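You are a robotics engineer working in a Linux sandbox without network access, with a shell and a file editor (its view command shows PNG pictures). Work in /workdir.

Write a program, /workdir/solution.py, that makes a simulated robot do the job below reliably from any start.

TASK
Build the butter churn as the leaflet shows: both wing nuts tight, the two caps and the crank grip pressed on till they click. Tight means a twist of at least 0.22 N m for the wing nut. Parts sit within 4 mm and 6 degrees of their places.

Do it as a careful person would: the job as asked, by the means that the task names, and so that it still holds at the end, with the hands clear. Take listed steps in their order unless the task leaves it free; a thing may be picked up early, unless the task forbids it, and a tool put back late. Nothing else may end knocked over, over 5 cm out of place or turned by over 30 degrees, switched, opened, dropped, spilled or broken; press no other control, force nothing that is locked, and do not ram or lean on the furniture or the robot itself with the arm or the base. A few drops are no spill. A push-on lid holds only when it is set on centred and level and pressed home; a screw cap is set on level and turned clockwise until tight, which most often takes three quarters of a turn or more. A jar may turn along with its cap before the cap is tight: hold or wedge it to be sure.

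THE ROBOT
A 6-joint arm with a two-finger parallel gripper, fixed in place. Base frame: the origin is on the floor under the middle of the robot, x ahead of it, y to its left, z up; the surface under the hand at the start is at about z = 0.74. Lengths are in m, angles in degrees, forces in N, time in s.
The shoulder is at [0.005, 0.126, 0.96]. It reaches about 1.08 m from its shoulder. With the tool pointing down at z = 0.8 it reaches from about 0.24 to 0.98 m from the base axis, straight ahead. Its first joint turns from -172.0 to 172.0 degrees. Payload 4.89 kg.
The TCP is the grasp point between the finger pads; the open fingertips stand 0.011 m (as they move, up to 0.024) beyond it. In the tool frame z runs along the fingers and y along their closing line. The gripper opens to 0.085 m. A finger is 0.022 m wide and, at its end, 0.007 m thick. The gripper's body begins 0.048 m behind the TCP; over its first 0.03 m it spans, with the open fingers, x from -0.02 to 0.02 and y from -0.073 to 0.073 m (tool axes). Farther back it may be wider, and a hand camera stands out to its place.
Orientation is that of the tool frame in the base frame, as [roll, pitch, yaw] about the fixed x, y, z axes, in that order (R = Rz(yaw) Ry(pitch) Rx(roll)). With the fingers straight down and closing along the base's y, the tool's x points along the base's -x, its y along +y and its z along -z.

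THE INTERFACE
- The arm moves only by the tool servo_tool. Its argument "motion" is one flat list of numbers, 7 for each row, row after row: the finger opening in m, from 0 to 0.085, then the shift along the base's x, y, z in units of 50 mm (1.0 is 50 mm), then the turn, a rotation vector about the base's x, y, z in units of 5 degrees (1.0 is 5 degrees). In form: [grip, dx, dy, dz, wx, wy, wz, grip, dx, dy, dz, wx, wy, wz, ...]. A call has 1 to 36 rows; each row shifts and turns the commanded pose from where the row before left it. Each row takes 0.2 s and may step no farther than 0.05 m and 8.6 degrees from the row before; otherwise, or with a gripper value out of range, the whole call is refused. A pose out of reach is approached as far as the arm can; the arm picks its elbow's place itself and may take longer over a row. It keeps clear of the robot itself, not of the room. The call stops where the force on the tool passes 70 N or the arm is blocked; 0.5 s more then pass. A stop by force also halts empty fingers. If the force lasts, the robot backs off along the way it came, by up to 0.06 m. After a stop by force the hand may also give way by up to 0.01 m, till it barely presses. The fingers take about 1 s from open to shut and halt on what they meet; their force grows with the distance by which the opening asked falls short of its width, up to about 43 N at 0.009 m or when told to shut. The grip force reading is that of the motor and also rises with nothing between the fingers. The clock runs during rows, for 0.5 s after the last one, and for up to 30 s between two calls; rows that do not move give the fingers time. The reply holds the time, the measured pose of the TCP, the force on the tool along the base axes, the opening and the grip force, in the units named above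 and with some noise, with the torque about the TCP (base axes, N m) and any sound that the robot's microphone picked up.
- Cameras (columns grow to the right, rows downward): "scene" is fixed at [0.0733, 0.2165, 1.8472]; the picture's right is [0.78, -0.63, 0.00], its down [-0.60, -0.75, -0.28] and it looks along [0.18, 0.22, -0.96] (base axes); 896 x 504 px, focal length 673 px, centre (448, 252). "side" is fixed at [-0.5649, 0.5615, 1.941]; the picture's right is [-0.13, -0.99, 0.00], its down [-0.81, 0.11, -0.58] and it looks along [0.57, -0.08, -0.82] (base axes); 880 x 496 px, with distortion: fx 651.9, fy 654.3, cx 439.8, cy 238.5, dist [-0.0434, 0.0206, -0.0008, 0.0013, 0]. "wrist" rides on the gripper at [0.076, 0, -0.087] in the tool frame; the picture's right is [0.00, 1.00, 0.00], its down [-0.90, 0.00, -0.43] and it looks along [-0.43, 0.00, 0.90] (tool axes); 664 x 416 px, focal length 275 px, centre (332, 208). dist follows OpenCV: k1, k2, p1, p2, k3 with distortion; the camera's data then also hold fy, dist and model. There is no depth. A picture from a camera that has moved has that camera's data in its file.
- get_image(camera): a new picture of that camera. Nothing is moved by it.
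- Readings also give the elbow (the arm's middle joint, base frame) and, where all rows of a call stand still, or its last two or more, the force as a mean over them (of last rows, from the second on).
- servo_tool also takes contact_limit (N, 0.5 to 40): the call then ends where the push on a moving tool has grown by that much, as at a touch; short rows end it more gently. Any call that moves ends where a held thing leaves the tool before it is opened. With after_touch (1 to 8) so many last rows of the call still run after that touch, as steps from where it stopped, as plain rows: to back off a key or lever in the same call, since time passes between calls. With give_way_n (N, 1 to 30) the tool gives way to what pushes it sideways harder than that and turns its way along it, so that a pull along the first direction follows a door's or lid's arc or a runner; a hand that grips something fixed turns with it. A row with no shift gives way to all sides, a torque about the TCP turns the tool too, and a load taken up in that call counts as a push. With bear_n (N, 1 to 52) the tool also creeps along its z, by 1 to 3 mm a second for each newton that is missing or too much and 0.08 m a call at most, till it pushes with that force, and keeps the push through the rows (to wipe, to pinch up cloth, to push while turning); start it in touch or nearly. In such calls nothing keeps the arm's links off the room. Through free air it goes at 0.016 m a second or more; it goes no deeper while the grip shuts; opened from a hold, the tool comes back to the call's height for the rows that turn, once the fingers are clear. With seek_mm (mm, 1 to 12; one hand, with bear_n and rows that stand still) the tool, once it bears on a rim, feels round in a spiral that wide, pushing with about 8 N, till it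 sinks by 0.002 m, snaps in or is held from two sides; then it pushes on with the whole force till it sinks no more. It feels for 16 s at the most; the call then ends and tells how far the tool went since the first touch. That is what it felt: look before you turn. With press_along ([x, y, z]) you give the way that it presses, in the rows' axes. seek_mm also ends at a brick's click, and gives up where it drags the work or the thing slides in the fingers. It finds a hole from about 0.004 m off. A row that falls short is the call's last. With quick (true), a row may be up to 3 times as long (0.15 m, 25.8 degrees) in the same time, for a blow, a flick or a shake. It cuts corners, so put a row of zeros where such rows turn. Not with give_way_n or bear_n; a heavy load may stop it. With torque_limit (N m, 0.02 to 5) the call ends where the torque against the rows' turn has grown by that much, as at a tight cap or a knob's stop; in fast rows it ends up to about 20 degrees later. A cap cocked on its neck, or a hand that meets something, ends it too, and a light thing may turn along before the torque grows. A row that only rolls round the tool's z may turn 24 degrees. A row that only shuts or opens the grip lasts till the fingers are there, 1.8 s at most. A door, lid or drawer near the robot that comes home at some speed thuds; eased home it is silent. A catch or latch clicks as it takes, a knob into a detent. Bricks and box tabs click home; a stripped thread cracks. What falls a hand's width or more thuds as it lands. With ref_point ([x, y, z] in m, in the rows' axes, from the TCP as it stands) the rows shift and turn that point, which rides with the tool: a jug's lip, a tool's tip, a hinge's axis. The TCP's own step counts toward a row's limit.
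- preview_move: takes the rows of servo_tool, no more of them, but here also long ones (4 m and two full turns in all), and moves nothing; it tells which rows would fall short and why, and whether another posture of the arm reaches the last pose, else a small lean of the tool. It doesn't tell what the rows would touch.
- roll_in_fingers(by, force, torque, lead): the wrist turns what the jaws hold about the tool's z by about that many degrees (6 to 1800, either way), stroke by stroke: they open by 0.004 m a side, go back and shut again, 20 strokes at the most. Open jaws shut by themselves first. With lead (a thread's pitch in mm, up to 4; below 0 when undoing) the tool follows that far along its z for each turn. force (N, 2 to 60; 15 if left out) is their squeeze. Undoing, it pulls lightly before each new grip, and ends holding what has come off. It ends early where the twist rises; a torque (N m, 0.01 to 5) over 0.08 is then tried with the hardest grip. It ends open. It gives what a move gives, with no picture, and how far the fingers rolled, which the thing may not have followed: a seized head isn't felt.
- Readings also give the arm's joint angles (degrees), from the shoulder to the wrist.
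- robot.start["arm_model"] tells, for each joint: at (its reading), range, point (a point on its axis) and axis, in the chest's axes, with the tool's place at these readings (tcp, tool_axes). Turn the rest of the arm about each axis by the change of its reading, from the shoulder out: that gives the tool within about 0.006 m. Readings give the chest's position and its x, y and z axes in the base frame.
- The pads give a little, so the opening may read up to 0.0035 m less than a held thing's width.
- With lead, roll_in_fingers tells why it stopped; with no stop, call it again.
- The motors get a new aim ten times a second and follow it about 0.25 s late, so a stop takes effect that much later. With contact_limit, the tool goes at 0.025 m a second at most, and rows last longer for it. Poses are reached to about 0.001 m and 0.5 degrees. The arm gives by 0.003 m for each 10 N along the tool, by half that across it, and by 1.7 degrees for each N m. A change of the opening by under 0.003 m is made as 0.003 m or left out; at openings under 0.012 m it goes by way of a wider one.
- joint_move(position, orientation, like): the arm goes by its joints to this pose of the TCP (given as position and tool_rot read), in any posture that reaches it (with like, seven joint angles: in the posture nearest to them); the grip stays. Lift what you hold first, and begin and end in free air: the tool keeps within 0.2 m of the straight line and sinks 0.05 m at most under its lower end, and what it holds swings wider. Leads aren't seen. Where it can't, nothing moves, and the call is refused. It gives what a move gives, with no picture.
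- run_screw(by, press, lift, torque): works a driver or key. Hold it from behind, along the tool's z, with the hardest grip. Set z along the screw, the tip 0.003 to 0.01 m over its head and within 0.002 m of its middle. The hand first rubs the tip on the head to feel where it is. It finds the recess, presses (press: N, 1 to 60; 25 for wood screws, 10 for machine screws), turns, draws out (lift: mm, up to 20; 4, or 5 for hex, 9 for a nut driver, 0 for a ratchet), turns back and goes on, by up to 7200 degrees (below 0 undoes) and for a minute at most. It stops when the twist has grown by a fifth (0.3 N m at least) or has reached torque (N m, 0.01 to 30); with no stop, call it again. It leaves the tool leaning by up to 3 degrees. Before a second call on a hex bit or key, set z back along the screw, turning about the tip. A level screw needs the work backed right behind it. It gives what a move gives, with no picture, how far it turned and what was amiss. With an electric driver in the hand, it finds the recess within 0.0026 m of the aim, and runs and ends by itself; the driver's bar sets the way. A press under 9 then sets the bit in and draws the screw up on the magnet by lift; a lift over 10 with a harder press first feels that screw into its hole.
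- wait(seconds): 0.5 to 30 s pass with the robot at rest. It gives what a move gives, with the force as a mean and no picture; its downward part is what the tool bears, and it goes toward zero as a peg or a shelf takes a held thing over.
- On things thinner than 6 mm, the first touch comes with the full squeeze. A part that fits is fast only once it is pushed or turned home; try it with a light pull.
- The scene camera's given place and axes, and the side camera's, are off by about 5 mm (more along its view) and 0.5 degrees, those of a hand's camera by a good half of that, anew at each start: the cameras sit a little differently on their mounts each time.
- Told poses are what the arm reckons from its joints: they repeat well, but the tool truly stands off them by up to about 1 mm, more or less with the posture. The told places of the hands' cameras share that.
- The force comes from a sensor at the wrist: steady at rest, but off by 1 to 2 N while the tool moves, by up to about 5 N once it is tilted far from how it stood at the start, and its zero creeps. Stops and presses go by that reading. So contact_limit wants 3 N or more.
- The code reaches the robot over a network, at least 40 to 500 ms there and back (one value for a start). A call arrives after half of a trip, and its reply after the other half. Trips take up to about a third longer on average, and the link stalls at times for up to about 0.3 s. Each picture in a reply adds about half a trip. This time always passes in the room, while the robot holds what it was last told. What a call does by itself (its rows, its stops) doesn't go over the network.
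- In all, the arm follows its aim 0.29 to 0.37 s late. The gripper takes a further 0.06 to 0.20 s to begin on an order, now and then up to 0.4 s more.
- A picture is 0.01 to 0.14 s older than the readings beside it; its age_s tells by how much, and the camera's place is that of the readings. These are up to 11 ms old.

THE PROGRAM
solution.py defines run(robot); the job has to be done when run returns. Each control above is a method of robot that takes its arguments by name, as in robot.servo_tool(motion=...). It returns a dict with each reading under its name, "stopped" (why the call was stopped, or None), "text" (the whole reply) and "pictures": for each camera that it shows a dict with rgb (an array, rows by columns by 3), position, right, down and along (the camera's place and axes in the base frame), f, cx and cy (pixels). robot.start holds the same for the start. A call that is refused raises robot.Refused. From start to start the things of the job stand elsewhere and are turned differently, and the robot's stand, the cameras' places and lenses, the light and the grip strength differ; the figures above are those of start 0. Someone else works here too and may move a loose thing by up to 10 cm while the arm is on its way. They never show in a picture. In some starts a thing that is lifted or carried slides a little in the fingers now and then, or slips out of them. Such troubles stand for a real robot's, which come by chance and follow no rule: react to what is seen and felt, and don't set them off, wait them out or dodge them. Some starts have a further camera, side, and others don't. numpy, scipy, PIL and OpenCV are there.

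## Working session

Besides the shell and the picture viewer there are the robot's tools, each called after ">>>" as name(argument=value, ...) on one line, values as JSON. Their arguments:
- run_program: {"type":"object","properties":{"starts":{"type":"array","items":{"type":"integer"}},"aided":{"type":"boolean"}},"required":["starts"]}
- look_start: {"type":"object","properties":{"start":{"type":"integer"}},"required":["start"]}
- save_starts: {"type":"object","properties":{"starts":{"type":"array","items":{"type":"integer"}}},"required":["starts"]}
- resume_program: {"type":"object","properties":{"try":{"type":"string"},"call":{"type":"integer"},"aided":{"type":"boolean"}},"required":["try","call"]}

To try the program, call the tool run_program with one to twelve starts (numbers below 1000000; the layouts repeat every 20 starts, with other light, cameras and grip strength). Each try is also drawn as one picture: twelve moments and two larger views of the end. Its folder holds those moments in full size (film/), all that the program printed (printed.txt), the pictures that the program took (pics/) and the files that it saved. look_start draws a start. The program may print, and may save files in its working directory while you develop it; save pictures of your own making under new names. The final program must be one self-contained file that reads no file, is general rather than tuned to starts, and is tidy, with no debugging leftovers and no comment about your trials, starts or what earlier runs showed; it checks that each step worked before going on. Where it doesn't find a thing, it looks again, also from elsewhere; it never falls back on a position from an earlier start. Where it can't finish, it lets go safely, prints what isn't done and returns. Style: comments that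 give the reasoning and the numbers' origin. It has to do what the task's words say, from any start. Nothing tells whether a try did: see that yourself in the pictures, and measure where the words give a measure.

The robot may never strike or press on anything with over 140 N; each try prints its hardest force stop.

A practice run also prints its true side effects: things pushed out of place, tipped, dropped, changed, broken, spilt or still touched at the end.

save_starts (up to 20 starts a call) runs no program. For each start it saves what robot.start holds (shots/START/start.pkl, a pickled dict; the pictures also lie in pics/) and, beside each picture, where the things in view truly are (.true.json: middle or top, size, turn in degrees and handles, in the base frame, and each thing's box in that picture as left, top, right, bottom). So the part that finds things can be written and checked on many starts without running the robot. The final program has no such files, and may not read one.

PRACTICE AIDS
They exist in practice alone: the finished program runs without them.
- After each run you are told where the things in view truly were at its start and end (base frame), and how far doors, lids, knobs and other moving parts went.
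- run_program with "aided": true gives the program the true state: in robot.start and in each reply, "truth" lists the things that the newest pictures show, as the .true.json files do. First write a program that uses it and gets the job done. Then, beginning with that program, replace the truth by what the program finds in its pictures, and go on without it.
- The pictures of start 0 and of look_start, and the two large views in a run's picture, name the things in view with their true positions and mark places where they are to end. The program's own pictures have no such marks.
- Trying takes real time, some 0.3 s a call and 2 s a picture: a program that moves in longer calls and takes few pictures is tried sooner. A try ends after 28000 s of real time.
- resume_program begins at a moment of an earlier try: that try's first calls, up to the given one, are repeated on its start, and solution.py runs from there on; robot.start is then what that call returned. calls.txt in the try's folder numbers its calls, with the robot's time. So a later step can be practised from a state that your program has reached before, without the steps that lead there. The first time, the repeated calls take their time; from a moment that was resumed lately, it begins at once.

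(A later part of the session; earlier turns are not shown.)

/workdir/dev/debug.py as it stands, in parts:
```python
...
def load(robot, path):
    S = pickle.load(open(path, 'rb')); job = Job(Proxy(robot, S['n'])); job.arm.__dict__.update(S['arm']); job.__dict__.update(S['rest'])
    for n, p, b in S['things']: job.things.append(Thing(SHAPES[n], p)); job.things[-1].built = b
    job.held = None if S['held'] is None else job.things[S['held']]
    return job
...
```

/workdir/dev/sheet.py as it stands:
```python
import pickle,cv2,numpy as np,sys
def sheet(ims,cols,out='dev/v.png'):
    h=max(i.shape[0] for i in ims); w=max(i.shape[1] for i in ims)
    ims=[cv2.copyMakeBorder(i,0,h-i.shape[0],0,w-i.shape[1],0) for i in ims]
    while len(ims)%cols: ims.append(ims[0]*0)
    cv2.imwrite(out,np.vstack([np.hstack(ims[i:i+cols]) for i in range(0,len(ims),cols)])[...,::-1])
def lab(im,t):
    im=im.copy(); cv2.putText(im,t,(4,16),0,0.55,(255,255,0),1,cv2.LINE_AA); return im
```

```bash
cd /workdir; cat src/6_job.py dev/x.py dev/debug.py dev/build.sh dev/show.py dev/ed.py
```

```text
# --------------------------------------------------------------------------------------------- job

class Step:
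    """One part's way from the tray to its seat.

    seat:    the part it ends on, and where its origin then is in that part's frame
    peg:     likewise for what its underside meets first on the way down
    width:   what the pads close on
    tips:    the fingertips' height above the part's underside
    holds:   where the hand may take it: (x, y, heading) in the part's frame
    heading: the hand's best heading at the seat, in the stand's frame (90 is away from the robot)
    """

    def __init__(self, shape, seat, peg, width, tips, holds=None, heading=90, play=0.3):
        self.shape, self.seat, self.peg, self.width, self.tips = shape, seat, peg, width, tips
        self.holds = holds or [(0, 0, turn) for turn in range(0, 360, 15)]
        self.heading, self.play = heading, play


def by_wall(radius):
    """Holds with one finger inside a ring's wall and one outside."""
    return [(*radius * towards(turn - 90), turn) for turn in range(0, 360, 15)]


SHAFT_TIP = (SHAFT, (0, 0, 173))
AXLE_TIP = (BRIDGE, (0, AXLE_Y, 50))
STEPS = [
    Step(SEAT, (STAND, (0, 0, 24)), (STAND, (0, 0, 36)), 14.4, 1.5, by_wall(42.9), 35, play=1),
    Step(POT, (STAND, (0, 0, 29)), (STAND, (0, 0, 36)), 1.2, 75, by_wall(57.4), 35, play=1),
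    Step(SHAFT, (POT, (0, 0, 2)), (POT, (0, 0, 17.3)), 8, 128, [(0, 0, turn) for turn in (45, 135, 225, 315)], 45),
    Step(DASHER, (SHAFT, (0, 0, 21)), SHAFT_TIP, 24, 13),
    Step(SPACER, (SHAFT, (0, 0, 41)), SHAFT_TIP, 21.7, 10),
    Step(DASHER, (SHAFT, (0, 0, 61)), SHAFT_TIP, 24, 13),
    Step(LID, (POT, (0, 0, 99)), SHAFT_TIP, 26.8, 12),
    Step(BRIDGE, (STAND, (0, 0, 156)), (STAND, (0, 0, 179.5)), 31.7, 1.5,
         [(x, 0, turn) for x in (-30, 30) for turn in (0, 180)]),
    Step(WASHER, (BRIDGE, (0, AXLE_Y, 12)), AXLE_TIP, 26, 0.8),
    Step(BUSH, (BRIDGE, (0, 0, 3)), SHAFT_TIP, 23.3, 8.5),
    Step(NUT, (STAND, (POST_X, 0, 168)), (STAND, (POST_X, 0, 179.5)), 16.4, 3, [(0, 0, 0), (0, 0, 180)]),
    Step(NUT, (STAND, (-POST_X, 0, 168)), (STAND, (-POST_X, 0, 179.5)), 16.4, 3, [(0, 0, 0), (0, 0, 180)]),
    Step(GEAR, (BUSH, (0, 0, 12)), SHAFT_TIP, 19.4, 13.5),
    Step(WHEEL, (BRIDGE, (0, AXLE_Y, 16)), AXLE_TIP, 24.9, 13.5),
    Step(AXLE_CAP, (BRIDGE, (0, AXLE_Y, 40)), AXLE_TIP, 21.3, 3),
    Step(SHAFT_CAP, (SHAFT, (0, 0, 163)), SHAFT_TIP, 16.3, 3),
    Step(GRIP, (WHEEL, (0, CRANK_Y, 12)), (WHEEL, (0, CRANK_Y, 34.3)), 18.6, 17),
]


def hand_points(opening):
    """Points all over the hand and its camera, in the hand frame."""
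    blocks = [*hand_blocks(opening), np.array([(-105, -30, 55), (-20, 30, 110)]), np.array([(-40, -40, 80), (40, 40, 90)])]
    return np.vstack([np.stack(np.meshgrid(*(np.linspace(a, b, int((b - a) / 7) + 2) for a, b in zip(low, high))),
                               -1).reshape(-1, 3) for low, high in blocks])


class Job(Bench):
    """Takes the parts one by one and builds them in."""

    def built(self, shape):
        return next(thing for thing in self.things if thing.shape is shape and thing.built)

    def spot_on(self, where):
        """The level pose, turned like the stand, at a point given in a built part's frame."""
        shape, point = where
        return at(*apply(self.built(shape).pose, point), yaw_of(self.built(STAND).pose))

    def room(self, hand, opening, things):
        """How far the hand stays from these things."""
        points = apply(hand, hand_points(opening))
        return min(thing.shape.clearance(apply(inv(thing.pose), points)).min() for thing in things)

    def seated_hand(self, step, in_hand):
        """The hand's pose with the part on its seat, in the turn that suits the hand best."""
        seat, period = self.spot_on(step.seat), step.shape.period or 5
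        hands = [seat @ at(yaw=turn) @ inv(in_hand) for turn in np.arange(0, 360, period)]
        return min(hands, key=lambda hand: abs(wrap(yaw_of(hand) - yaw_of(seat) - step.heading)))

    def choose_hold(self, step, thing):
        """The hand's pose in the part's frame: clear of the neighbours, camera towards the robot if it can be."""
        options = []
        for x, y, turn in step.holds:
            hold = at(x, y, step.tips + finger_length(step.width), turn)
            hand, seated = thing.pose @ hold, self.seated_hand(step, inv(hold))
            if max(abs(wrist_roll(hand)), abs(wrist_roll(seated))) > 160 or norm(within_reach(hand) - hand) > 0.1:
                continue
            room = self.room(hand, step.width + 16, self.others(thing))
            own = self.room(hand, step.width + 16, [thing])
            cost = (abs(wrap(yaw_of(hand) - bearing(hand[:2, 3])))
                    + abs(wrap(yaw_of(seated) - yaw_of(self.built(STAND).pose) - step.heading))
                    + 30 * max(10 - room, 0) + 100 * max(1 - own, 0) + 0.5 * norm(hand[:2, 3]))
            options.append((cost, len(options), hold))
        if not options:
            raise Trouble(f"the {step.shape.name} lies out of reach")
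        return min(options)[2]

    def overlook(self, point, heading, radius=0.0, aside=0.0):
        """A picture from as straight above `point` as shows all within `radius` of it."""
        distance = max(130.0, 2 * radius)
        # The picture's edge is 11 degrees behind the vertical.
        back = max(radius + 8 - 0.19 * distance, 0)
        hand = at(*point, heading) @ at(-MOUNT[0, 3] - back, aside, distance - MOUNT[2, 3])
        hand[2, 3] = max(hand[2, 3], self.safe_height(hand, at(*point)))
        self.travel(within_reach(hand))
        return self.arm.look()

    def measure(self, thing, views, spread, **options):
        spread = np.array(spread, float)
        spread[5] *= thing.shape.period != ROUND
        pose, share = fit(thing.shape, thing.pose, views, spread, self.others(thing), **options)
        return pose, share

    def pick(self, step):
        arm, shape = self.arm, step.shape
        thing = next((thing for thing in self.things if thing.shape is shape and not thing.built), None)
        if thing is None:
            thing, _ = self.search(shape, self.built(STAND).pose[:3, 3])
        lean = 2 if shape is BRIDGE else 0
        spread = (2, 2, 2, lean, lean, 3)
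        heading = yaw_of(thing.pose @ self.choose_hold(step, thing))
        views = [self.overlook(apply(thing.pose, [0, 0, shape.height]), heading, shape.radius)]
        thing.pose, share = self.measure(thing, views, (2, 2, 0.3, lean / 4, lean / 4, 3))
        if shape in NEAR_TWINS:
            thing.pose, share = best_twin(shape, thing.pose, views, (1, 1, 0.3, 0, 0, 2), self.others(thing))
        hold = self.choose_hold(step, thing)
        above = at(z=min(shape.height - step.tips, 40) + 6)
        arm.opening = step.width + 16
        self.travel(thing.pose @ above @ hold)
        views.append(arm.look())
        thing.pose, share = self.measure(thing, views, spread, reaches=(4, 3, 2, 2))
        arm.settle(thing.pose @ above @ hold, (0, 0, -20), 0.5)
        if arm.feel(thing.pose @ hold, 6):
            print("touch")
        arm.set_opening(step.width - 10)
        in_hand = inv(arm.pose) @ thing.pose
        in_hand[1, 3] = inv(hold)[1, 3]
        self.held, self.in_hand = thing, in_hand
        arm.lift(25, pace=10)
        self.check_hold(arm.look(), (0.7, 0.5, 0.3, 1, 1, 2))
        return thing

    def check_hold(self, view, spread):
        spread = np.array(spread, float)
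        spread[5] *= self.held.shape.period != ROUND
        pose, share = fit(self.held.shape, view.hand @ self.in_hand, [view], spread, pivot=view.hand @ at(z=-18))
        self.in_hand = inv(view.hand) @ pose

    def bring(self, step):
        """Carries the part to just above its peg and lines it up."""
        arm, host = self.arm, self.built(step.peg[0])
        heading = yaw_of(self.seated_hand(step, self.in_hand))
        views = [self.overlook(self.spot_on(step.peg)[:3, 3], heading, aside=45 * (step.shape is BRIDGE))]
        spread = (0.3, 0.3, 0.3, 1.5, 1.5, 3) if host.shape is SHAFT else (1, 1, 0.3, 0, 0, 0.3)
        host.pose, share = self.measure(host, views, spread)

        def hover():
            return self.spot_on(step.peg) @ at(z=4) @ inv(self.spot_on(step.seat)) @ self.seated_hand(step, self.in_hand)

        self.travel(hover())
        view = arm.look()
        self.check_hold(view, (0.3, 0.2, 0.3, 0.5, 0.5, 1))
        host.pose, share = self.measure(host, [view], np.array(spread) / 4, reaches=(3, 2, 2))
        arm.settle(hover(), self.in_hand[:3, 3], step.play)

def place(job, step, thing):
    arm = job.arm; goal = job.seated_hand(step, job.in_hand)
    peg = job.spot_on(step.peg)
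    log('err', (apply(arm.pose, job.in_hand[:3, 3]) - peg[:3, 3]), 'F', arm.force)
    lowest = peg[2, 3] - 44 if step.peg[0] is SHAFT else 0
    depth = max(goal[2, 3] - 2, lowest)
    first = at(z=max(depth - arm.aim[2, 3], -20)) @ arm.aim
    if not arm.feel(first, 5) and first[2, 3] > depth + .1: arm.feel(at(z=depth - goal[2, 3]) @ goal, 5)
    log('left', (arm.pose - goal)[:3, 3], 'below peg', peg[2, 3] - apply(arm.pose, job.in_hand[:3, 3])[2])
    thing.pose = job.spot_on(step.seat) @ at(yaw=yaw_of(arm.pose @ job.in_hand) - yaw_of(job.spot_on(step.seat))); thing.built = True; job.held = None
    arm.set_opening(step.width + 10); arm.lift(job.safe_height(arm.aim, arm.aim) - arm.aim[2, 3], 20)
    views = [arm.look(), job.overlook(apply(thing.pose, [0, 0, thing.shape.height]), yaw_of(arm.aim), thing.shape.radius)]
    thing.pose, _ = job.measure(thing, views, (2, 2, 2, 1, 1, 3))
def run(robot):
    global VERBOSE
    job = Job(Proxy(robot, 0))
    try:
        job.take_stock(); log(len(job.things), 'things')
        save(job, '0')
        for i, step in enumerate(STEPS[:4]):
            thing = job.pick(step); log('held', job.arm.width, job.arm.force, job.arm.torque); save(job, f'{i}p')
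            job.bring(step); save(job, f'{i}b')
            place(job, step, thing)
            save(job, str(i + 1))
    except Exception: traceback.print_exc(file=LOG); print(traceback.format_exc()[-300:])
    finish(job)

# ======================================================================= development hooks only
import pickle, os, time, traceback, sys
np.set_printoptions(precision=2, suppress=True, linewidth=170)
SHAPES = {s.name: s for s in [STAND, *KIT]}
LOG = open('log.txt', 'w'); CROPS = []; VIEWS = []
def log(*a): print(*a, file=LOG, flush=True)
def six(T): return np.r_[T[:3, 3], turn_of(inv(level(T)) @ T)[:2], yaw_of(T)]
class Proxy:
    def __init__(s, r, n): s.r, s.n, s.start, s.Refused = r, n, r.start, r.Refused
    def __getattr__(s, name):
        def f(**k):
            s.n += 1; r = getattr(s.r, name)(**k)
            lim = {a: b for a, b in k.items() if a != 'motion'}
            if name != 'get_image':
                extra = [l.replace('the force on the tool changed by as much as was asked; the commanded pose now lies on the row\'s line, as far along as the tool got', 'TOUCH') for l in r['text'].split('\n') if l.split(':')[0] not in KNOWN]
                m = [l for l in r['text'].split('\n') if l.startswith('mean force')]
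                if lim or extra or r['stopped'] or VERBOSE: log(f'   #{s.n}', name[:5], lim, np.array(r['position']) * 1000, 'yaw', round(wrap(r['tool_rot'][2] + 180), 1), 'F', m[0][12:] if m else r['ft_force'], 'T', r['ft_torque'], 'w', round(r['gripper_width'] * 1000, 1), r['gripper_force'], extra or '')
            return r
        return f
KNOWN = {'mean force', 'clock', 'position', 'tool_rot', 'ft_force', 'ft_torque', 'gripper_width', 'gripper_force', 'joint angles', 'elbow', "joints allow a turn about the tool's z of", 'chest position', 'chest axes'}
VERBOSE = False
_fit = fit
def fit(shape, pose, views, spread, others=(), pivot=None, **k):
    out, share = _fit(shape, pose, views, spread, others, pivot, **k)
    who = sys._getframe(1).f_code.co_name
    if who not in ('identify', '<genexpr>'):
        v = views[-1]; ref = inv(v.hand) if pivot is not None and who != 'measure' else np.eye(4)
        log(f'  {len(CROPS)} {who} {shape.name} v{[getattr(x, "n", -1) for x in views]} {share:.2f}', six(ref @ out), 'd', six(ref @ out) - six(ref @ pose))
        CROPS.append((v.n, shape.name, out, [(o.shape.name, o.pose.copy()) for o in others], share, pose))
    return out, share
_look = Arm.look
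def look(self):
    r = self.robot; got = []
    class Tap:
        def get_image(s, **k): got.append(r.get_image(**k)); return got[0]
    self.robot = Tap()
    try: v = _look(self)
    finally: self.robot = r
    v.n = len(VIEWS); VIEWS.append((got[0]['pictures']['wrist'], v.hand, v.opening)); return v
Arm.look = look
def save(job, tag):
    a = job.arm
    pickle.dump(dict(n=a.robot.n, things=[(t.shape.name, t.pose, t.built) for t in job.things], held=job.things.index(job.held) if job.held else None,
                     rest={k: v for k, v in job.__dict__.items() if k not in ('arm', 'things', 'held')}, arm={k: v for k, v in a.__dict__.items() if k != 'robot'}), open(f'state_{tag}.pkl', 'wb'))
    log(f'== {tag} call {a.robot.n} t={time.time() - T0:.0f}')
def load(robot, path):
    S = pickle.load(open(path, 'rb')); job = Job(Proxy(robot, S['n'])); job.arm.__dict__.update(S['arm']); job.__dict__.update(S['rest'])
    for n, p, b in S['things']: job.things.append(Thing(SHAPES[n], p)); job.things[-1].built = b
    job.held = None if S['held'] is None else job.things[S['held']]
    return job
T0 = time.time()
def finish(job):
    pickle.dump((VIEWS, CROPS, job.arm.mount), open('views.pkl', 'wb'))
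#!/bin/sh
# build.sh [x.py]: solution.py from src/, with the dev hooks and a driver appended when one is named
cd /workdir; if [ -n "$1" ]; then cat src/[0-9]_*.py dev/debug.py "$1" > solution.py; else cat src/[0-9]_*.py > solution.py; fi; python3 -m py_compile solution.py
"""show.py RUN a-b|a,b,c [size] : crops of logged fits;  show.py RUN v1,v2 : whole views"""
from lib import *
SH={s.name:s for s in [STAND,*KIT]}
run=glob.glob(f'/workdir/runs/{sys.argv[1]}*')[0]; V,C,mount=pickle.load(open(run+'/views.pkl','rb'))
view=lambda n:View(V[n][0],V[n][1],mount,V[n][2])
if __name__=='__main__':
    ims=[]; size=int(sys.argv[3]) if len(sys.argv)>3 else 260
    for a in sys.argv[2].split(','):
        if a[0]=='v': ims.append(lab(V[int(a[1:])][0]['rgb'],a)); continue
        for i in range(int(a.split('-')[0]),min(int(a.split('-')[-1])+1,len(C))):
            n,name,pose,oth,share,_=C[i]; ims.append(crop(view(n),[(SH[name],pose,[Thing(SH[k],p) for k,p in oth])],size,text=f'{i} {share:.2f}'))
    sheet(ims,max(1,min(len(ims),1330//max(i.shape[1] for i in ims))),'/workdir/dev/v.png')
def sub(f,a,b,n=1):
    p='/workdir/src/'+f if '/' not in f else f
    import glob; p=glob.glob(p+'*')[0]; s=open(p).read(); assert s.count(a)>=1,(f,a); assert n==0 or s.count(a)==n,(f,a,s.count(a)); open(p,'w').write(s.replace(a,b))
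def between(f,a,b,new):
    import glob; p=glob.glob('/workdir/src/'+f+'*')[0]; s=open(p).read(); i=s.index(a); j=s.index(b,i+1) if b else len(s); open(p,'w').write(s[:i]+new+s[j:])
```

```bash
cd /workdir; cat runs/013_start0/log.txt | cut -c1-260; cat dev/lib.py; ls runs/013_start0 start0 start0/pics shots | head -80
```

```text
18 things
== 0 call 22 t=72
  0 measure rubber seat v[10] 0.65 [174.43 702.69 751.6   -0.    -0.    -0.  ] d [-0.25  0.21  0.   -0.   -0.   -0.  ]
  1 measure rubber seat v[10, 11] 0.62 [174.44 702.75 751.64  -0.    -0.    -0.  ] d [ 0.01  0.06  0.03 -0.   -0.   -0.  ]
   #30 servo {'contact_limit': 6} [215.4 691.7 776.9] yaw 75.1 F [0.2, -0.1, 0.3] T [0.02, 0.02, 0.01] w 30.4 0.1 
  2 check_hold rubber seat v[12] 0.56 [  0.57  42.67 -25.39   0.3   -0.12 -75.1 ] d [ 0.47 -0.23 -0.3   0.37 -0.25  0.  ]
held 15.6 [-0.1 -0.1 -1. ] [ 0.01 -0.02 -0.01]
== 0p call 33 t=103
  3 measure stand v[13] 0.67 [272.66 417.2  740.37  -0.    -0.   -34.33] d [-0.32 -0.19  0.58 -0.   -0.    0.19]
  4 check_hold rubber seat v[14] 0.62 [  0.61  42.6  -25.4    0.12  -0.05 -75.1 ] d [ 0.04 -0.06 -0.   -0.18  0.08 -0.  ]
  5 measure stand v[14] 0.42 [272.54 417.32 740.41  -0.    -0.   -34.49] d [-0.12  0.11  0.03  0.    0.   -0.16]
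== 0b call 40 t=115
err [0.5  0.1  4.15] F [0.  0.1 0.2]
   #41 servo {'contact_limit': 5} [272.6 374.7 800.2] yaw 0.5 F [-0.3, 0.5, -0.3] T [-0.08, -0.06, 0.0] w 15.6 41.0 ['stops so far: 1, the hardest at 88 N', 'stopped in row 4: the force on the tool passed its limit at 88 N (the readings are from after the stop
left [ 0.16 -0.01 10.41] below peg 1.7524360832254615
   #42 servo {} [272.4 374.3 800.1] yaw 0.5 F [-0.05, 0.19, 0.22] T [0.02, 0.0, 0.0] w 24.4 0.1 ['stops so far: 1, the hardest at 88 N']
   #43 servo {} [272.6 374.4 958.7] yaw 0.5 F [-0.01, -0.05, -0.6] T [0.07, -0.03, 0.01] w 24.4 0.0 ['stops so far: 1, the hardest at 88 N']
   #45 servo {} [315.4 417.4 958.3] yaw 0.5 F [0.28, -0.2, 0.05] T [0.09, 0.02, 0.0] w 24.4 0.0 ['stops so far: 1, the hardest at 88 N']
  6 measure rubber seat v[15, 16] 0.49 [272.5  416.54 771.     2.3    0.44 -74.6 ] d [-0.04 -0.78  6.6   2.3   0.44  0.  ]
== 1 call 46 t=123
   #47 servo {} [ 51.2 810.7 958.5] yaw 75.0 F [0.09, -0.16, -0.11] T [0.06, 0.03, 0.01] w 24.4 0.1 ['stops so far: 1, the hardest at 88 N']
   #48 servo {} [ 50.9 810.9 893. ] yaw 75.0 F [0.32, -0.09, 0.25] T [0.06, 0.05, 0.01] w 24.4 0.0 ['stops so far: 1, the hardest at 88 N']
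  7 measure pot v[17] 0.75 [ 41.64 777.31 744.39   0.    -0.    -0.  ] d [-0.28 -0.19  0.17  0.   -0.   -0.  ]
   #50 servo {} [ 97.5 762.4 892.5] yaw 75.0 F [0.01, 0.1, -0.23] T [-0.03, -0.04, 0.0] w 17.3 0.1 ['stops so far: 1, the hardest at 88 N']
   #51 servo {} [ 97.3 762.5 879.1] yaw 75.0 F [0.06, 0.07, 0.08] T [0.02, -0.01, 0.01] w 17.3 0.0 ['stops so far: 1, the hardest at 88 N']
  8 measure pot v[17, 18] 0.68 [ 41.68 777.32 744.35   0.    -0.    -0.  ] d [ 0.04  0.01 -0.05  0.   -0.   -0.  ]
   #53 servo {} [ 97.3 762.5 879.2] yaw 75.0 F [-0.03, -0.07, 0.14] T [0.01, 0.03, 0.0] w 17.3 0.1 ['stops so far: 1, the hardest at 88 N']
   #54 servo {'contact_limit': 6} [ 97.3 762.3 843.2] yaw 75.0 F [0.2, 0.0, 0.4] T [0.01, 0.02, 0.01] w 17.3 0.0 ['stops so far: 1, the hardest at 88 N']
   #55 servo {} [ 97.2 762.3 843.4] yaw 75.0 F [-1.05, 0.22, 0.57] T [0.21, 0.01, 0.02] w 3.9 39.4 ['stops so far: 1, the hardest at 88 N']
   #56 servo {} [ 97.7 762.1 868.2] yaw 75.0 F [0.39, 0.27, -3.08] T [-0.07, -0.11, -0.01] w 3.9 39.8 ['stops so far: 1, the hardest at 88 N']
  9 check_hold pot v[19] 0.66 [  0.26  56.2  -99.48   0.3   -0.25 -75.  ] d [-0.05 -1.2  -0.63  0.15 -0.42  0.  ]
held 3.9 [ 0.2  0.3 -3. ] [-0.07 -0.11 -0.01]
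== 1p call 57 t=138
   #58 servo {} [  97.1  762.  1034.4] yaw 75.0 F [0.02, -0.21, -2.69] T [-0.01, -0.11, -0.01] w 3.9 40.1 ['stops so far: 1, the hardest at 88 N']
   #59 servo {} [ 348.8  418.1 1034.5] yaw 0.4 F [-0.15, 0.03, -2.66] T [-0.13, -0.01, -0.01] w 3.9 39.7 ['stops so far: 1, the hardest at 88 N']
  10 measure stand v[20] 0.67 [273.01 417.26 740.17  -0.    -0.   -34.43] d [ 0.47 -0.06 -0.24 -0.   -0.    0.06]
   #61 servo {} [ 273.8  360.4 1034.7] yaw 0.4 F [0.16, 0.05, -2.75] T [-0.2, 0.11, 0.0] w 3.9 39.6 ['stops so far: 1, the hardest at 88 N']
   #62 servo {} [274.2 360.3 879. ] yaw 0.4 F [-0.01, 0.23, -2.85] T [-0.13, -0.06, 0.0] w 3.9 39.7 ['stops so far: 1, the hardest at 88 N']
  11 check_hold pot v[21] 0.66 [  0.19  55.95 -99.56   0.22  -0.33 -75.  ] d [-0.07 -0.25 -0.08 -0.08 -0.07  0.  ]
  12 measure stand v[21] 0.50 [273.07 416.74 740.15  -0.    -0.   -34.48] d [ 0.06 -0.52 -0.02  0.   -0.   -0.05]
   #64 servo {} [274.2 360.3 879. ] yaw 0.4 F [-0.21, 0.12, -2.6] T [-0.12, -0.07, 0.01] w 3.9 39.5 ['stops so far: 1, the hardest at 88 N']
== 1b call 64 t=151
err [ 0.23 -0.49  3.29] F [-0.4 -0.1 -2.6]
   #65 servo {'contact_limit': 5} [274.3 360.2 868.6] yaw 0.4 F [-0.1, 0.4, -2.1] T [-0.06, -0.01, 0.0] w 3.9 39.2 ['stops so far: 1, the hardest at 88 N', 'stopped in row 4: TOUCH']
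left [ 0.4  -0.15  0.14] below peg 7.012531779146457
   #66 servo {} [274.3 360.2 868.6] yaw 0.4 F [-0.13, 0.0, -0.21] T [-0.01, 0.01, 0.0] w 10.8 0.0 ['stops so far: 1, the hardest at 88 N']
   #67 servo {} [273.9 359.9 958.6] yaw 0.4 F [0.01, 0.19, -0.26] T [-0.01, 0.01, -0.01] w 10.8 0.0 ['stops so far: 1, the hardest at 88 N']
   #69 servo {} [308.1 417.  957.8] yaw 0.4 F [0.51, -0.17, 0.08] T [0.06, 0.06, -0.01] w 10.8 0.1 ['stops so far: 1, the hardest at 88 N']
  13 measure pot v[22, 23] 0.60 [273.97 416.73 767.68   0.64   0.02 -74.6 ] d [ 0.9  -0.01 -1.46  0.64  0.02  0.  ]
== 2 call 70 t=157
   #71 servo {} [308.1 416.9 962. ] yaw 0.4 F [-0.01, -0.18, 0.17] T [0.03, -0.02, 0.0] w 10.8 0.0 ['stops so far: 1, the hardest at 88 N']
   #72 servo {} [105.2 584.6 961.6] yaw 84.8 F [0.34, -0.41, 0.08] T [0.11, 0.06, 0.0] w 10.8 0.0 ['stops so far: 1, the hardest at 88 N']
  14 measure shaft v[24] 0.50 [ 99.61 509.42 745.5   -0.     0.    38.63] d [ 1.15  0.26 -0.01 -0.   -0.   -1.22]
   #74 servo {} [100.  508.8 961.5] yaw 83.3 F [0.07, -0.08, 0.01] T [-0.08, -0.01, -0.01] w 23.9 0.0 ['stops so far: 1, the hardest at 88 N']
   #75 servo {} [ 99.8 509.3 943.4] yaw 83.3 F [0.11, 0.03, 0.26] T [0.02, -0.01, 0.0] w 23.9 0.1 ['stops so far: 1, the hardest at 88 N']
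  15 measure shaft v[24, 25] 0.57 [ 99.28 509.6  746.84  -0.     0.    39.88] d [-0.36  0.14  1.35  0.    0.    1.68]
   #77 servo {} [ 99.9 509.1 944.3] yaw 84.8 F [0.33, 0.05, 0.08] T [-0.02, 0.01, 0.0] w 23.9 0.0 ['stops so far: 1, the hardest at 88 N']
   #78 servo {} [ 99.2 510.  944.2] yaw 84.8 F [0.45, -0.2, -0.13] T [0.05, 0.06, 0.0] w 23.9 0.0 ['stops so far: 1, the hardest at 88 N']
   #79 servo {'contact_limit': 6} [ 99.2 509.7 898.9] yaw 84.8 F [-0.1, 0.5, 0.4] T [-0.06, -0.02, 0.0] w 23.9 0.1 ['stops so far: 1, the hardest at 88 N']
   #80 servo {} [ 99.1 509.7 898.8] yaw 84.8 F [-0.15, 0.04, 0.53] T [-0.06, 0.05, 0.0] w 8.0 42.7 ['stops so far: 1, the hardest at 88 N']
   #81 servo {} [ 99.  509.4 923.3] yaw 84.8 F [0.14, -0.06, -1.45] T [0.06, 0.0, -0.01] w 8.0 43.1 ['stops so far: 1, the hardest at 88 N']
  16 check_hold shaft v[26] 0.65 [  -0.94    0.36 -151.92   -0.25    0.4   -44.3 ] d [-0.86  0.36  0.04 -0.11  0.54  0.62]
held 8.0 [ 0.  -0.3 -1.5] [ 0.06  0.   -0.01]
== 2p call 82 t=171
   #83 servo {} [  99.   508.9 1086.3] yaw 84.8 F [0.22, -0.09, -1.08] T [0.05, 0.06, -0.02] w 8.0 43.4 ['stops so far: 1, the hardest at 88 N']
   #84 servo {} [ 349.1  429.1 1086.6] yaw 10.0 F [-0.41, 0.22, -0.91] T [0.0, -0.08, -0.01] w 8.0 42.7 ['stops so far: 1, the hardest at 88 N']
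  17 measure pot v[27] 0.50 [274.49 417.19 767.91   0.64   0.02 -74.6 ] d [ 0.52  0.46  0.23 -0.   -0.   -0.  ]
   #86 servo {} [ 273.6  416.8 1086.3] yaw 10.0 F [0.14, -0.03, -0.69] T [0.02, 0.03, 0.0] w 8.0 42.5 ['stops so far: 1, the hardest at 88 N']
   #87 servo {} [274.1 416.8 941.3] yaw 10.0 F [-0.65, 0.23, 0.53] T [0.01, 0.17, 0.0] w 8.0 43.0 ['stops so far: 1, the hardest at 88 N']
  18 check_hold shaft v[28] 0.68 [  -1.03    0.19 -151.96   -0.32    0.39  -44.22] d [-0.09 -0.16 -0.04 -0.07 -0.01  0.07]
  19 measure pot v[28] 0.58 [274.37 416.84 767.92   0.64   0.02 -74.6 ] d [-0.12 -0.35  0.01 -0.   -0.   -0.  ]
   #89 servo {} [274.1 416.8 941.3] yaw 10.0 F [-0.62, 0.39, 0.28] T [0.0, 0.12, 0.0] w 8.0 42.6 ['stops so far: 1, the hardest at 88 N']
== 2b call 89 t=185
err [-0.09  0.21  4.11] F [-0.7  0.5  0.4]
   #90 servo {'contact_limit': 5} [273.5 416.5 927.7] yaw 10.0 F [0.1, 0.0, 0.5] T [0.05, 0.02, -0.01] w 8.0 43.4 ['stops so far: 1, the hardest at 88 N', 'stopped in row 6: TOUCH']
left [-0.56 -0.21  5.81] below peg 9.486591394833113
   #91 servo {} [273.4 416.4 927.8] yaw 10.0 F [0.03, 0.07, 0.4] T [0.01, -0.07, -0.01] w 17.9 0.0 ['stops so far: 1, the hardest at 88 N']
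   #92 servo {} [273.5 416.4 981.4] yaw 10.0 F [-0.02, 0.05, -0.29] T [-0.02, -0.03, -0.02] w 17.9 0.0 ['stops so far: 1, the hardest at 88 N']
   #94 servo {} [273.6 416.4 986. ] yaw 10.0 F [0.15, -0.16, -0.46] T [0.06, -0.01, -0.03] w 17.9 0.1 ['stops so far: 1, the hardest at 88 N']
   #95 servo {} [349.4 429.6 985.8] yaw 9.5 F [0.45, 0.2, 0.3] T [-0.04, 0.02, -0.01] w 17.9 0.1 ['stops so far: 1, the hardest at 88 N']
  20 measure shaft v[29, 30] 0.58 [273.62 416.01 773.61  -0.04  -0.03 -36.35] d [-0.73 -0.83  3.69 -0.04 -0.03 -2.12]
== 3 call 96 t=195
   #97 servo {} [144.6 661.7 985.7] yaw 58.6 F [0.29, -0.32, 0.26] T [0.03, 0.05, -0.01] w 17.9 0.0 ['stops so far: 1, the hardest at 88 N']
   #98 servo {} [144.9 661.7 884.6] yaw 58.6 F [0.08, -0.23, 0.11] T [0.08, -0.01, 0.0] w 17.9 0.0 ['stops so far: 1, the hardest at 88 N']
  21 measure dasher v[31] 0.85 [114.58 613.09 743.37   0.     0.   148.81] d [ 0.08  0.28 -0.06 -0.   -0.    0.05]
   #100 servo {} [114.4 613.3 884.9] yaw 58.6 F [0.38, -0.06, -0.25] T [0.02, 0.05, 0.0] w 40.0 0.1 ['stops so far: 1, the hardest at 88 N']
   #101 servo {} [114.6 612.7 792.8] yaw 58.6 F [0.23, -0.05, 0.15] T [0.0, 0.05, -0.01] w 40.0 0.2 ['stops so far: 1, the hardest at 88 N']
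  22 measure dasher v[31, 32] 0.72 [114.44 613.23 743.06   0.     0.   148.8 ] d [-0.14  0.14 -0.26  0.    0.   -0.01]
   #103 servo {} [114.6 612.8 792.9] yaw 58.6 F [0.11, -0.13, 0.3] T [0.03, 0.07, -0.01] w 40.0 0.0 ['stops so far: 1, the hardest at 88 N']
   #104 servo {'contact_limit': 6} [114.  613.4 779.8] yaw 58.6 F [-0.2, 0.1, 0.5] T [-0.01, -0.03, 0.0] w 40.0 0.0 ['stops so far: 1, the hardest at 88 N']
   #105 servo {} [114.  613.4 780. ] yaw 58.6 F [0.02, -0.01, 0.59] T [0.0, -0.02, 0.0] w 23.9 37.8 ['stops so far: 1, the hardest at 88 N']
   #106 servo {} [113.8 613.3 804.3] yaw 58.6 F [0.1, -0.03, -0.31] T [0.06, -0.01, -0.01] w 23.9 37.6 ['stops so far: 1, the hardest at 88 N']
  23 check_hold dasher v[33] 0.58 [  0.56   0.08 -36.78  -0.67   0.09  90.17] d [ 0.47  0.08  0.16 -0.67 -0.01 -0.03]
held 23.900000000000002 [-0.1 -0.4 -0.3] [ 0.06 -0.01 -0.01]
== 3p call 107 t=208
   #108 servo {} [114.1 613.1 999.1] yaw 58.6 F [0.36, -0.04, -0.23] T [0.05, 0.04, -0.01] w 23.9 38.2 ['stops so far: 1, the hardest at 88 N']
   #109 servo {} [317.2 478.8 998.7] yaw 55.0 F [0.06, -0.04, -0.12] T [0.02, 0.01, -0.01] w 23.9 37.9 ['stops so far: 1, the hardest at 88 N']
  24 measure shaft v[34] 0.53 [273.58 416.01 773.59  -0.05  -0.12 -36.24] d [-0.05 -0.   -0.02 -0.01 -0.09  0.11]
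   #111 servo {} [273.3 416.1 998.7] yaw 55.0 F [0.01, 0.02, -0.01] T [0.02, 0.02, -0.01] w 23.9 38.5 ['stops so far: 1, the hardest at 88 N']
   #112 servo {} [273.3 416.1 987.3] yaw 55.0 F [0.16, 0.12, 0.08] T [0.01, 0.0, 0.0] w 23.9 37.8 ['stops so far: 1, the hardest at 88 N']
  25 check_hold dasher v[35] 0.55 [  0.56   0.13 -36.81  -0.23  -0.03  90.33] d [-0.    0.05 -0.03  0.44 -0.12  0.15]
  26 measure shaft v[35] 0.73 [273.58 416.05 773.6   -0.52  -0.2  -36.25] d [ 0.01  0.05  0.01 -0.47 -0.08 -0.01]
   #114 servo {} [273.9 416.8 987.4] yaw 55.0 F [0.23, 0.18, -0.16] T [-0.03, 0.01, -0.01] w 23.9 37.7 ['stops so far: 1, the hardest at 88 N']
   #115 servo {} [273.8 416.8 987.5] yaw 55.0 F [0.07, 0.2, -0.11] T [0.03, 0.0, -0.01] w 23.9 37.3 ['stops so far: 1, the hardest at 88 N']
   #116 servo {} [273.8 416.8 987.5] yaw 55.0 F [0.25, 0.09, -0.25] T [0.03, 0.01, -0.01] w 23.9 37.8 ['stops so far: 1, the hardest at 88 N']
   #117 servo {} [273.8 416.9 987.4] yaw 55.0 F [0.12, 0.08, -0.14] T [0.0, -0.06, -0.01] w 23.9 38.4 ['stops so far: 1, the hardest at 88 N']
   #118 servo {} [274.2 417.2 987.5] yaw 55.0 F [0.17, 0.04, -0.03] T [0.01, -0.01, -0.01] w 23.9 38.0 ['stops so far: 1, the hardest at 88 N']
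== 3b call 118 t=225
err [ 0.36 -0.09  4.1 ] F [ 0.   0.  -0.1]
   #119 servo {'contact_limit': 5} [274.6 417.6 967.1] yaw 55.0 F [0.1, 0.0, 0.2] T [0.0, 0.0, 0.0] w 23.9 37.7 ['stops so far: 1, the hardest at 88 N']
   #120 servo {'contact_limit': 5} [273.8 416.2 902.7] yaw 55.0 F [0.3, 0.2, 0.0] T [-0.01, 0.03, -0.01] w 23.9 37.7 ['stops so far: 1, the hardest at 88 N']
left [ 0.3   0.35 71.29] below peg 80.70186538399594
   #121 servo {} [273.8 416.2 902.8] yaw 55.0 F [0.21, 0.04, 0.3] T [-0.02, 0.02, 0.0] w 34.0 0.0 ['stops so far: 1, the hardest at 88 N']
   #122 servo {} [273.4 416.2 984.1] yaw 55.0 F [0.12, 0.02, -0.52] T [-0.01, 0.03, -0.01] w 34.0 0.1 ['stops so far: 1, the hardest at 88 N']
   #124 servo {} [306.  464.  983.8] yaw 55.0 F [0.3, -0.04, 0.09] T [0.04, 0.01, -0.01] w 33.6 0.0 ['stops so far: 1, the hardest at 88 N']
  27 measure dasher v[36, 37] 0.66 [273.48 416.4  794.47   0.81  -0.33 144.64] d [-0.16  0.15 -0.13  0.81 -0.33 -0.68]
== 4 call 125 t=238
import sys,glob,pickle,time,json; sys.path.insert(0,'/workdir/dev')
for _f in sorted(glob.glob('/workdir/src/[0-9]_*.py')): exec(compile(open(_f).read(),_f,'exec'))
from sheet import sheet,lab
from tab import truth
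np.set_printoptions(precision=2,suppress=True,linewidth=170)
def handpose(c,r):
    T=np.eye(4); T[:3,:3]=Rotation.from_matrix(np.array([c['right'],c['down'],c['along']]).T@MOUNT[:3,:3].T).as_matrix(); T[:3,3]=np.array(r['position'])*1000; return T
def survey(s):
    pics=pickle.load(open(f'/workdir/runs/010_start{s}/pics.pkl','rb'))[0]
    vs=[View(c,handpose(c,r),MOUNT,85) for c,r,_ in pics]
    m,e=calibrate(vs)
    return [View(c,handpose(c,r),m,85) for c,r,_ in pics]
def crop(v,items,size=300,pad=8,gamma=.7,text=''):
    """items: list of (shape,pose,others)"""
    uv=[v.project(visible_edges(sh,p,v,o)[0]) for sh,p,o in items]
    a=np.vstack(uv) if sum(map(len,uv)) else np.array([[0,0],[663,415.]])
    lo=np.clip(a.min(0)-pad,0,[640,400]).astype(int); hi=np.clip(a.max(0)+pad,lo+10,[664,416]).astype(int); s=size/max(hi-lo)
    im=cv2.resize((255*(np.clip(v.image[lo[1]:hi[1],lo[0]:hi[0]],0,255)/255)**gamma).astype(np.uint8),None,fx=s,fy=s,interpolation=cv2.INTER_CUBIC)
    for k,u in enumerate(uv):
        for q in (u-lo+.5)*s-.5: cv2.circle(im,(int(q[0]*16),int(q[1]*16)),10,[(0,255,255),(255,0,255),(255,255,0)][k%3],-1,cv2.LINE_AA,4)
    return lab(im,text)
KIND={'churn stand':STAND,'rubber seat':SEAT,'churn pot':POT,'square shaft':SHAFT,'wooden dasher':DASHER,'wooden spacer':SPACER,'splash lid':LID,'churn bridge':BRIDGE,'flanged bush':BUSH,'small gear':GEAR,'thrust washer':WASHER,'crank wheel':WHEEL,'wing nut':NUT,'shaft cap':SHAFT_CAP}
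def true_poses(s):
    out=[]
    for t in truth(s%20):
        sh=KIND[t['name']]; T=at(t['centre'][0]*1000,t['centre'][1]*1000,t['foot_top_z'][0]*1000,t['yaw'])
        if sh is BRIDGE: T=T@at(0,25.3)
        if sh is WHEEL: out+=[(AXLE_CAP,T@at(-30.6,119.3),0),(GRIP,T@at(27.4,119.4),0)]
        out.append((sh,T,t['tilt']))
    return out
runs/013_start0:
calls.txt
film
film.png
log.txt
pics
printed.txt
solution.py
state_0.pkl
state_0b.pkl
state_0p.pkl
state_1.pkl
state_1b.pkl
state_1p.pkl
state_2.pkl
state_2b.pkl
state_2p.pkl
state_3.pkl
state_3b.pkl
state_3p.pkl
state_4.pkl
views.pkl

shots:
0
1
10
11
12
13
14
15
16
17
18
19
2
20
21
22
23
24
25
26
27
28
29
3
30
31
32
33
34
35
36
37
38
39
4
40
41
42
43
44
45
46
47
48
49
5
50
51
52
53
54
55
56
57
58
59
```

View /workdir/start0/pics/000_scene.png

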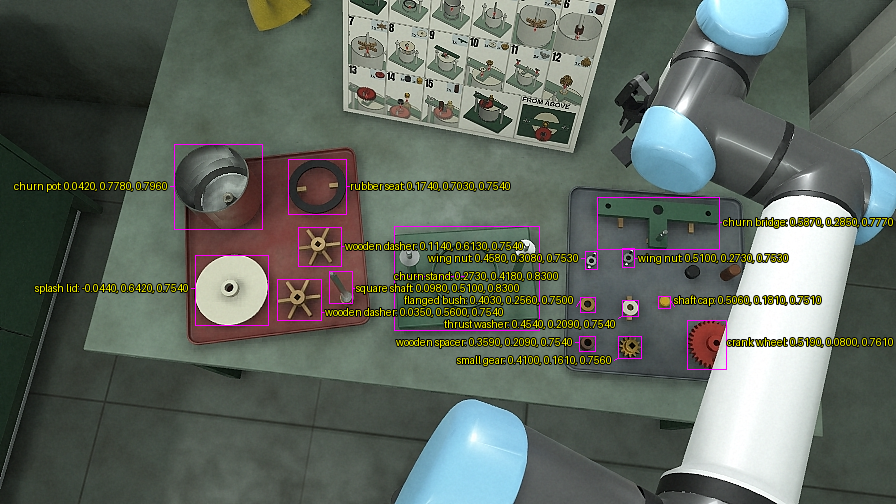

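```bash
cd /workdir; cat dev/tab.py; python3 - <<'E'
import json,glob
f=sorted(glob.glob('shots/0/pics/*.true.json'))
print(f)
d=json.load(open(f[0]))
print(type(d))
for t in (d if isinstance(d,list) else d['things']): print({k:v for k,v in t.items() if k not in('box',)})
E
cat runs/013_start0/printed.txt | tail -30 | cut -c1-1500
```

```text
import json,glob,numpy as np
def truth(s):
    out=[]
    for f in sorted(glob.glob(f'shots/{s}/pics/*.true.json')):
        for t in json.load(open(f))['things']:
            if not any(o['name']==t['name'] and o['centre']==t['centre'] for o in out): out.append(t)
    return out
if __name__=='__main__':
  names={}
  for s in range(20):
    T=truth(s)
    st=[t for t in T if t['name']=='churn stand'][0]
    for t in T: names.setdefault(t['name'],[]).append((s,t,st))
  for n,l in names.items():
    print(n,len(l),set(tuple(t['size']) for s,t,st in l),set(tuple(t['foot_top_z']) for s,t,st in l), set(t['tilt'] for s,t,st in l), set(k for s,t,st in l for k in t))
  for s in range(20):
    T=truth(s)
    g=lambda n:[t for t in T if t['name']==n]
    o=f'{s:2d} '
    for n in ['churn stand','churn pot','splash lid','crank wheel','churn bridge']:
        t=g(n)[0]; o+=f"{n[6:10]} {t['centre'][0]:.3f} {t['centre'][1]:.3f} {t['yaw']:.0f} r{np.hypot(*t['centre'][:2]):.2f}| "
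    print(o)
  for ref,ns in [('churn pot',['rubber seat','square shaft','wooden dasher','splash lid']),('small gear',['wooden spacer','flanged bush','thrust washer','crank wheel','wing nut','shaft cap','churn bridge'])]:
   for s in range(0,20,3):
    T=truth(s); r=[t for t in T if t['name']==ref][0]; a=np.radians(r['yaw']); R=np.array([[np.cos(a),np.sin(a)],[-np.sin(a),np.cos(a)]])
    print(s,[(t['name'][-5:],*np.round(R@(np.array(t['centre'][:2])-r['centre'][:2])*1000).astype(int).tolist(),t['yaw']-r['yaw']) for t in T if t['name'] in ns])
['shots/0/pics/000_scene.true.json', 'shots/0/pics/000_side.true.json', 'shots/0/pics/000_wrist.true.json']
<class 'dict'>
{'name': 'churn stand', 'centre': [0.273, 0.418, 0.83], 'size': [0.23, 0.16, 0.18], 'yaw': -34.0, 'tilt': 0, 'foot_top_z': [0.74, 0.92]}
{'name': 'rubber seat', 'centre': [0.174, 0.703, 0.754], 'size': [0.101, 0.101, 0.005], 'yaw': -31.0, 'tilt': 0, 'foot_top_z': [0.752, 0.757]}
{'name': 'churn pot', 'centre': [0.042, 0.778, 0.796], 'size': [0.117, 0.117, 0.105], 'yaw': -31.0, 'tilt': 0, 'foot_top_z': [0.744, 0.849]}
{'name': 'square shaft', 'centre': [0.098, 0.51, 0.83], 'size': [0.018, 0.018, 0.173], 'yaw': -31.0, 'tilt': 0, 'foot_top_z': [0.744, 0.917]}
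{'name': 'wooden dasher', 'centre': [0.035, 0.56, 0.754], 'size': [0.072, 0.065, 0.02], 'yaw': -31.0, 'tilt': 0, 'foot_top_z': [0.744, 0.764]}
{'name': 'wooden dasher', 'centre': [0.114, 0.613, 0.754], 'size': [0.072, 0.065, 0.02], 'yaw': -31.0, 'tilt': 0, 'foot_top_z': [0.744, 0.764]}
{'name': 'wooden spacer', 'centre': [0.359, 0.209, 0.754], 'size': [0.023, 0.023, 0.02], 'yaw': -43.0, 'tilt': 0, 'foot_top_z': [0.744, 0.764]}
{'name': 'splash lid', 'centre': [-0.044, 0.642, 0.754], 'size': [0.121, 0.121, 0.021], 'yaw': -31.0, 'tilt': 0, 'foot_top_z': [0.744, 0.765]}
{'name': 'churn bridge', 'centre': [0.587, 0.285, 0.777], 'size': [0.204, 0.082, 0.05], 'yaw': -43.0, 'tilt': 0, 'foot_top_z': [0.752, 0.802]}
{'name': 'flanged bush', 'centre': [0.403, 0.256, 0.75], 'size': [0.024, 0.024, 0.012], 'yaw': -43.0, 'tilt': 0, 'foot_top_z': [0.744, 0.756]}
{'name': 'small gear', 'centre': [0.41, 0.161, 0.756], 'size': [0.034, 0.034, 0.024], 'yaw': -43.0, 'tilt': 0, 'foot_top_z': [0.744, 0.767]}
{'name': 'thrust washer', 'centre': [0.454, 0.209, 0.754], 'size': [0.027, 0.027, 0.004], 'yaw': -43.0, 'tilt': 0, 'foot_top_z': [0.752, 0.756]}
{'name': 'crank wheel', 'centre': [0.519, 0.08, 0.761], 'size': [0.079, 0.079, 0.034], 'yaw': -43.0, 'tilt': 0, 'foot_top_z': [0.744, 0.778]}
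{'name': 'wing nut', 'centre': [0.458, 0.308, 0.753], 'size': [0.034, 0.018, 0.018], 'yaw': 27.0, 'tilt': 0, 'foot_top_z': [0.744, 0.762]}
{'name': 'wing nut', 'centre': [0.51, 0.273, 0.753], 'size': [0.034, 0.018, 0.018], 'yaw': 27.0, 'tilt': 0, 'foot_top_z': [0.744, 0.762]}
{'name': 'shaft cap', 'centre': [0.506, 0.181, 0.751], 'size': [0.018, 0.018, 0.015], 'yaw': -43.0, 'tilt': 0, 'foot_top_z': [0.744, 0.759]}
```

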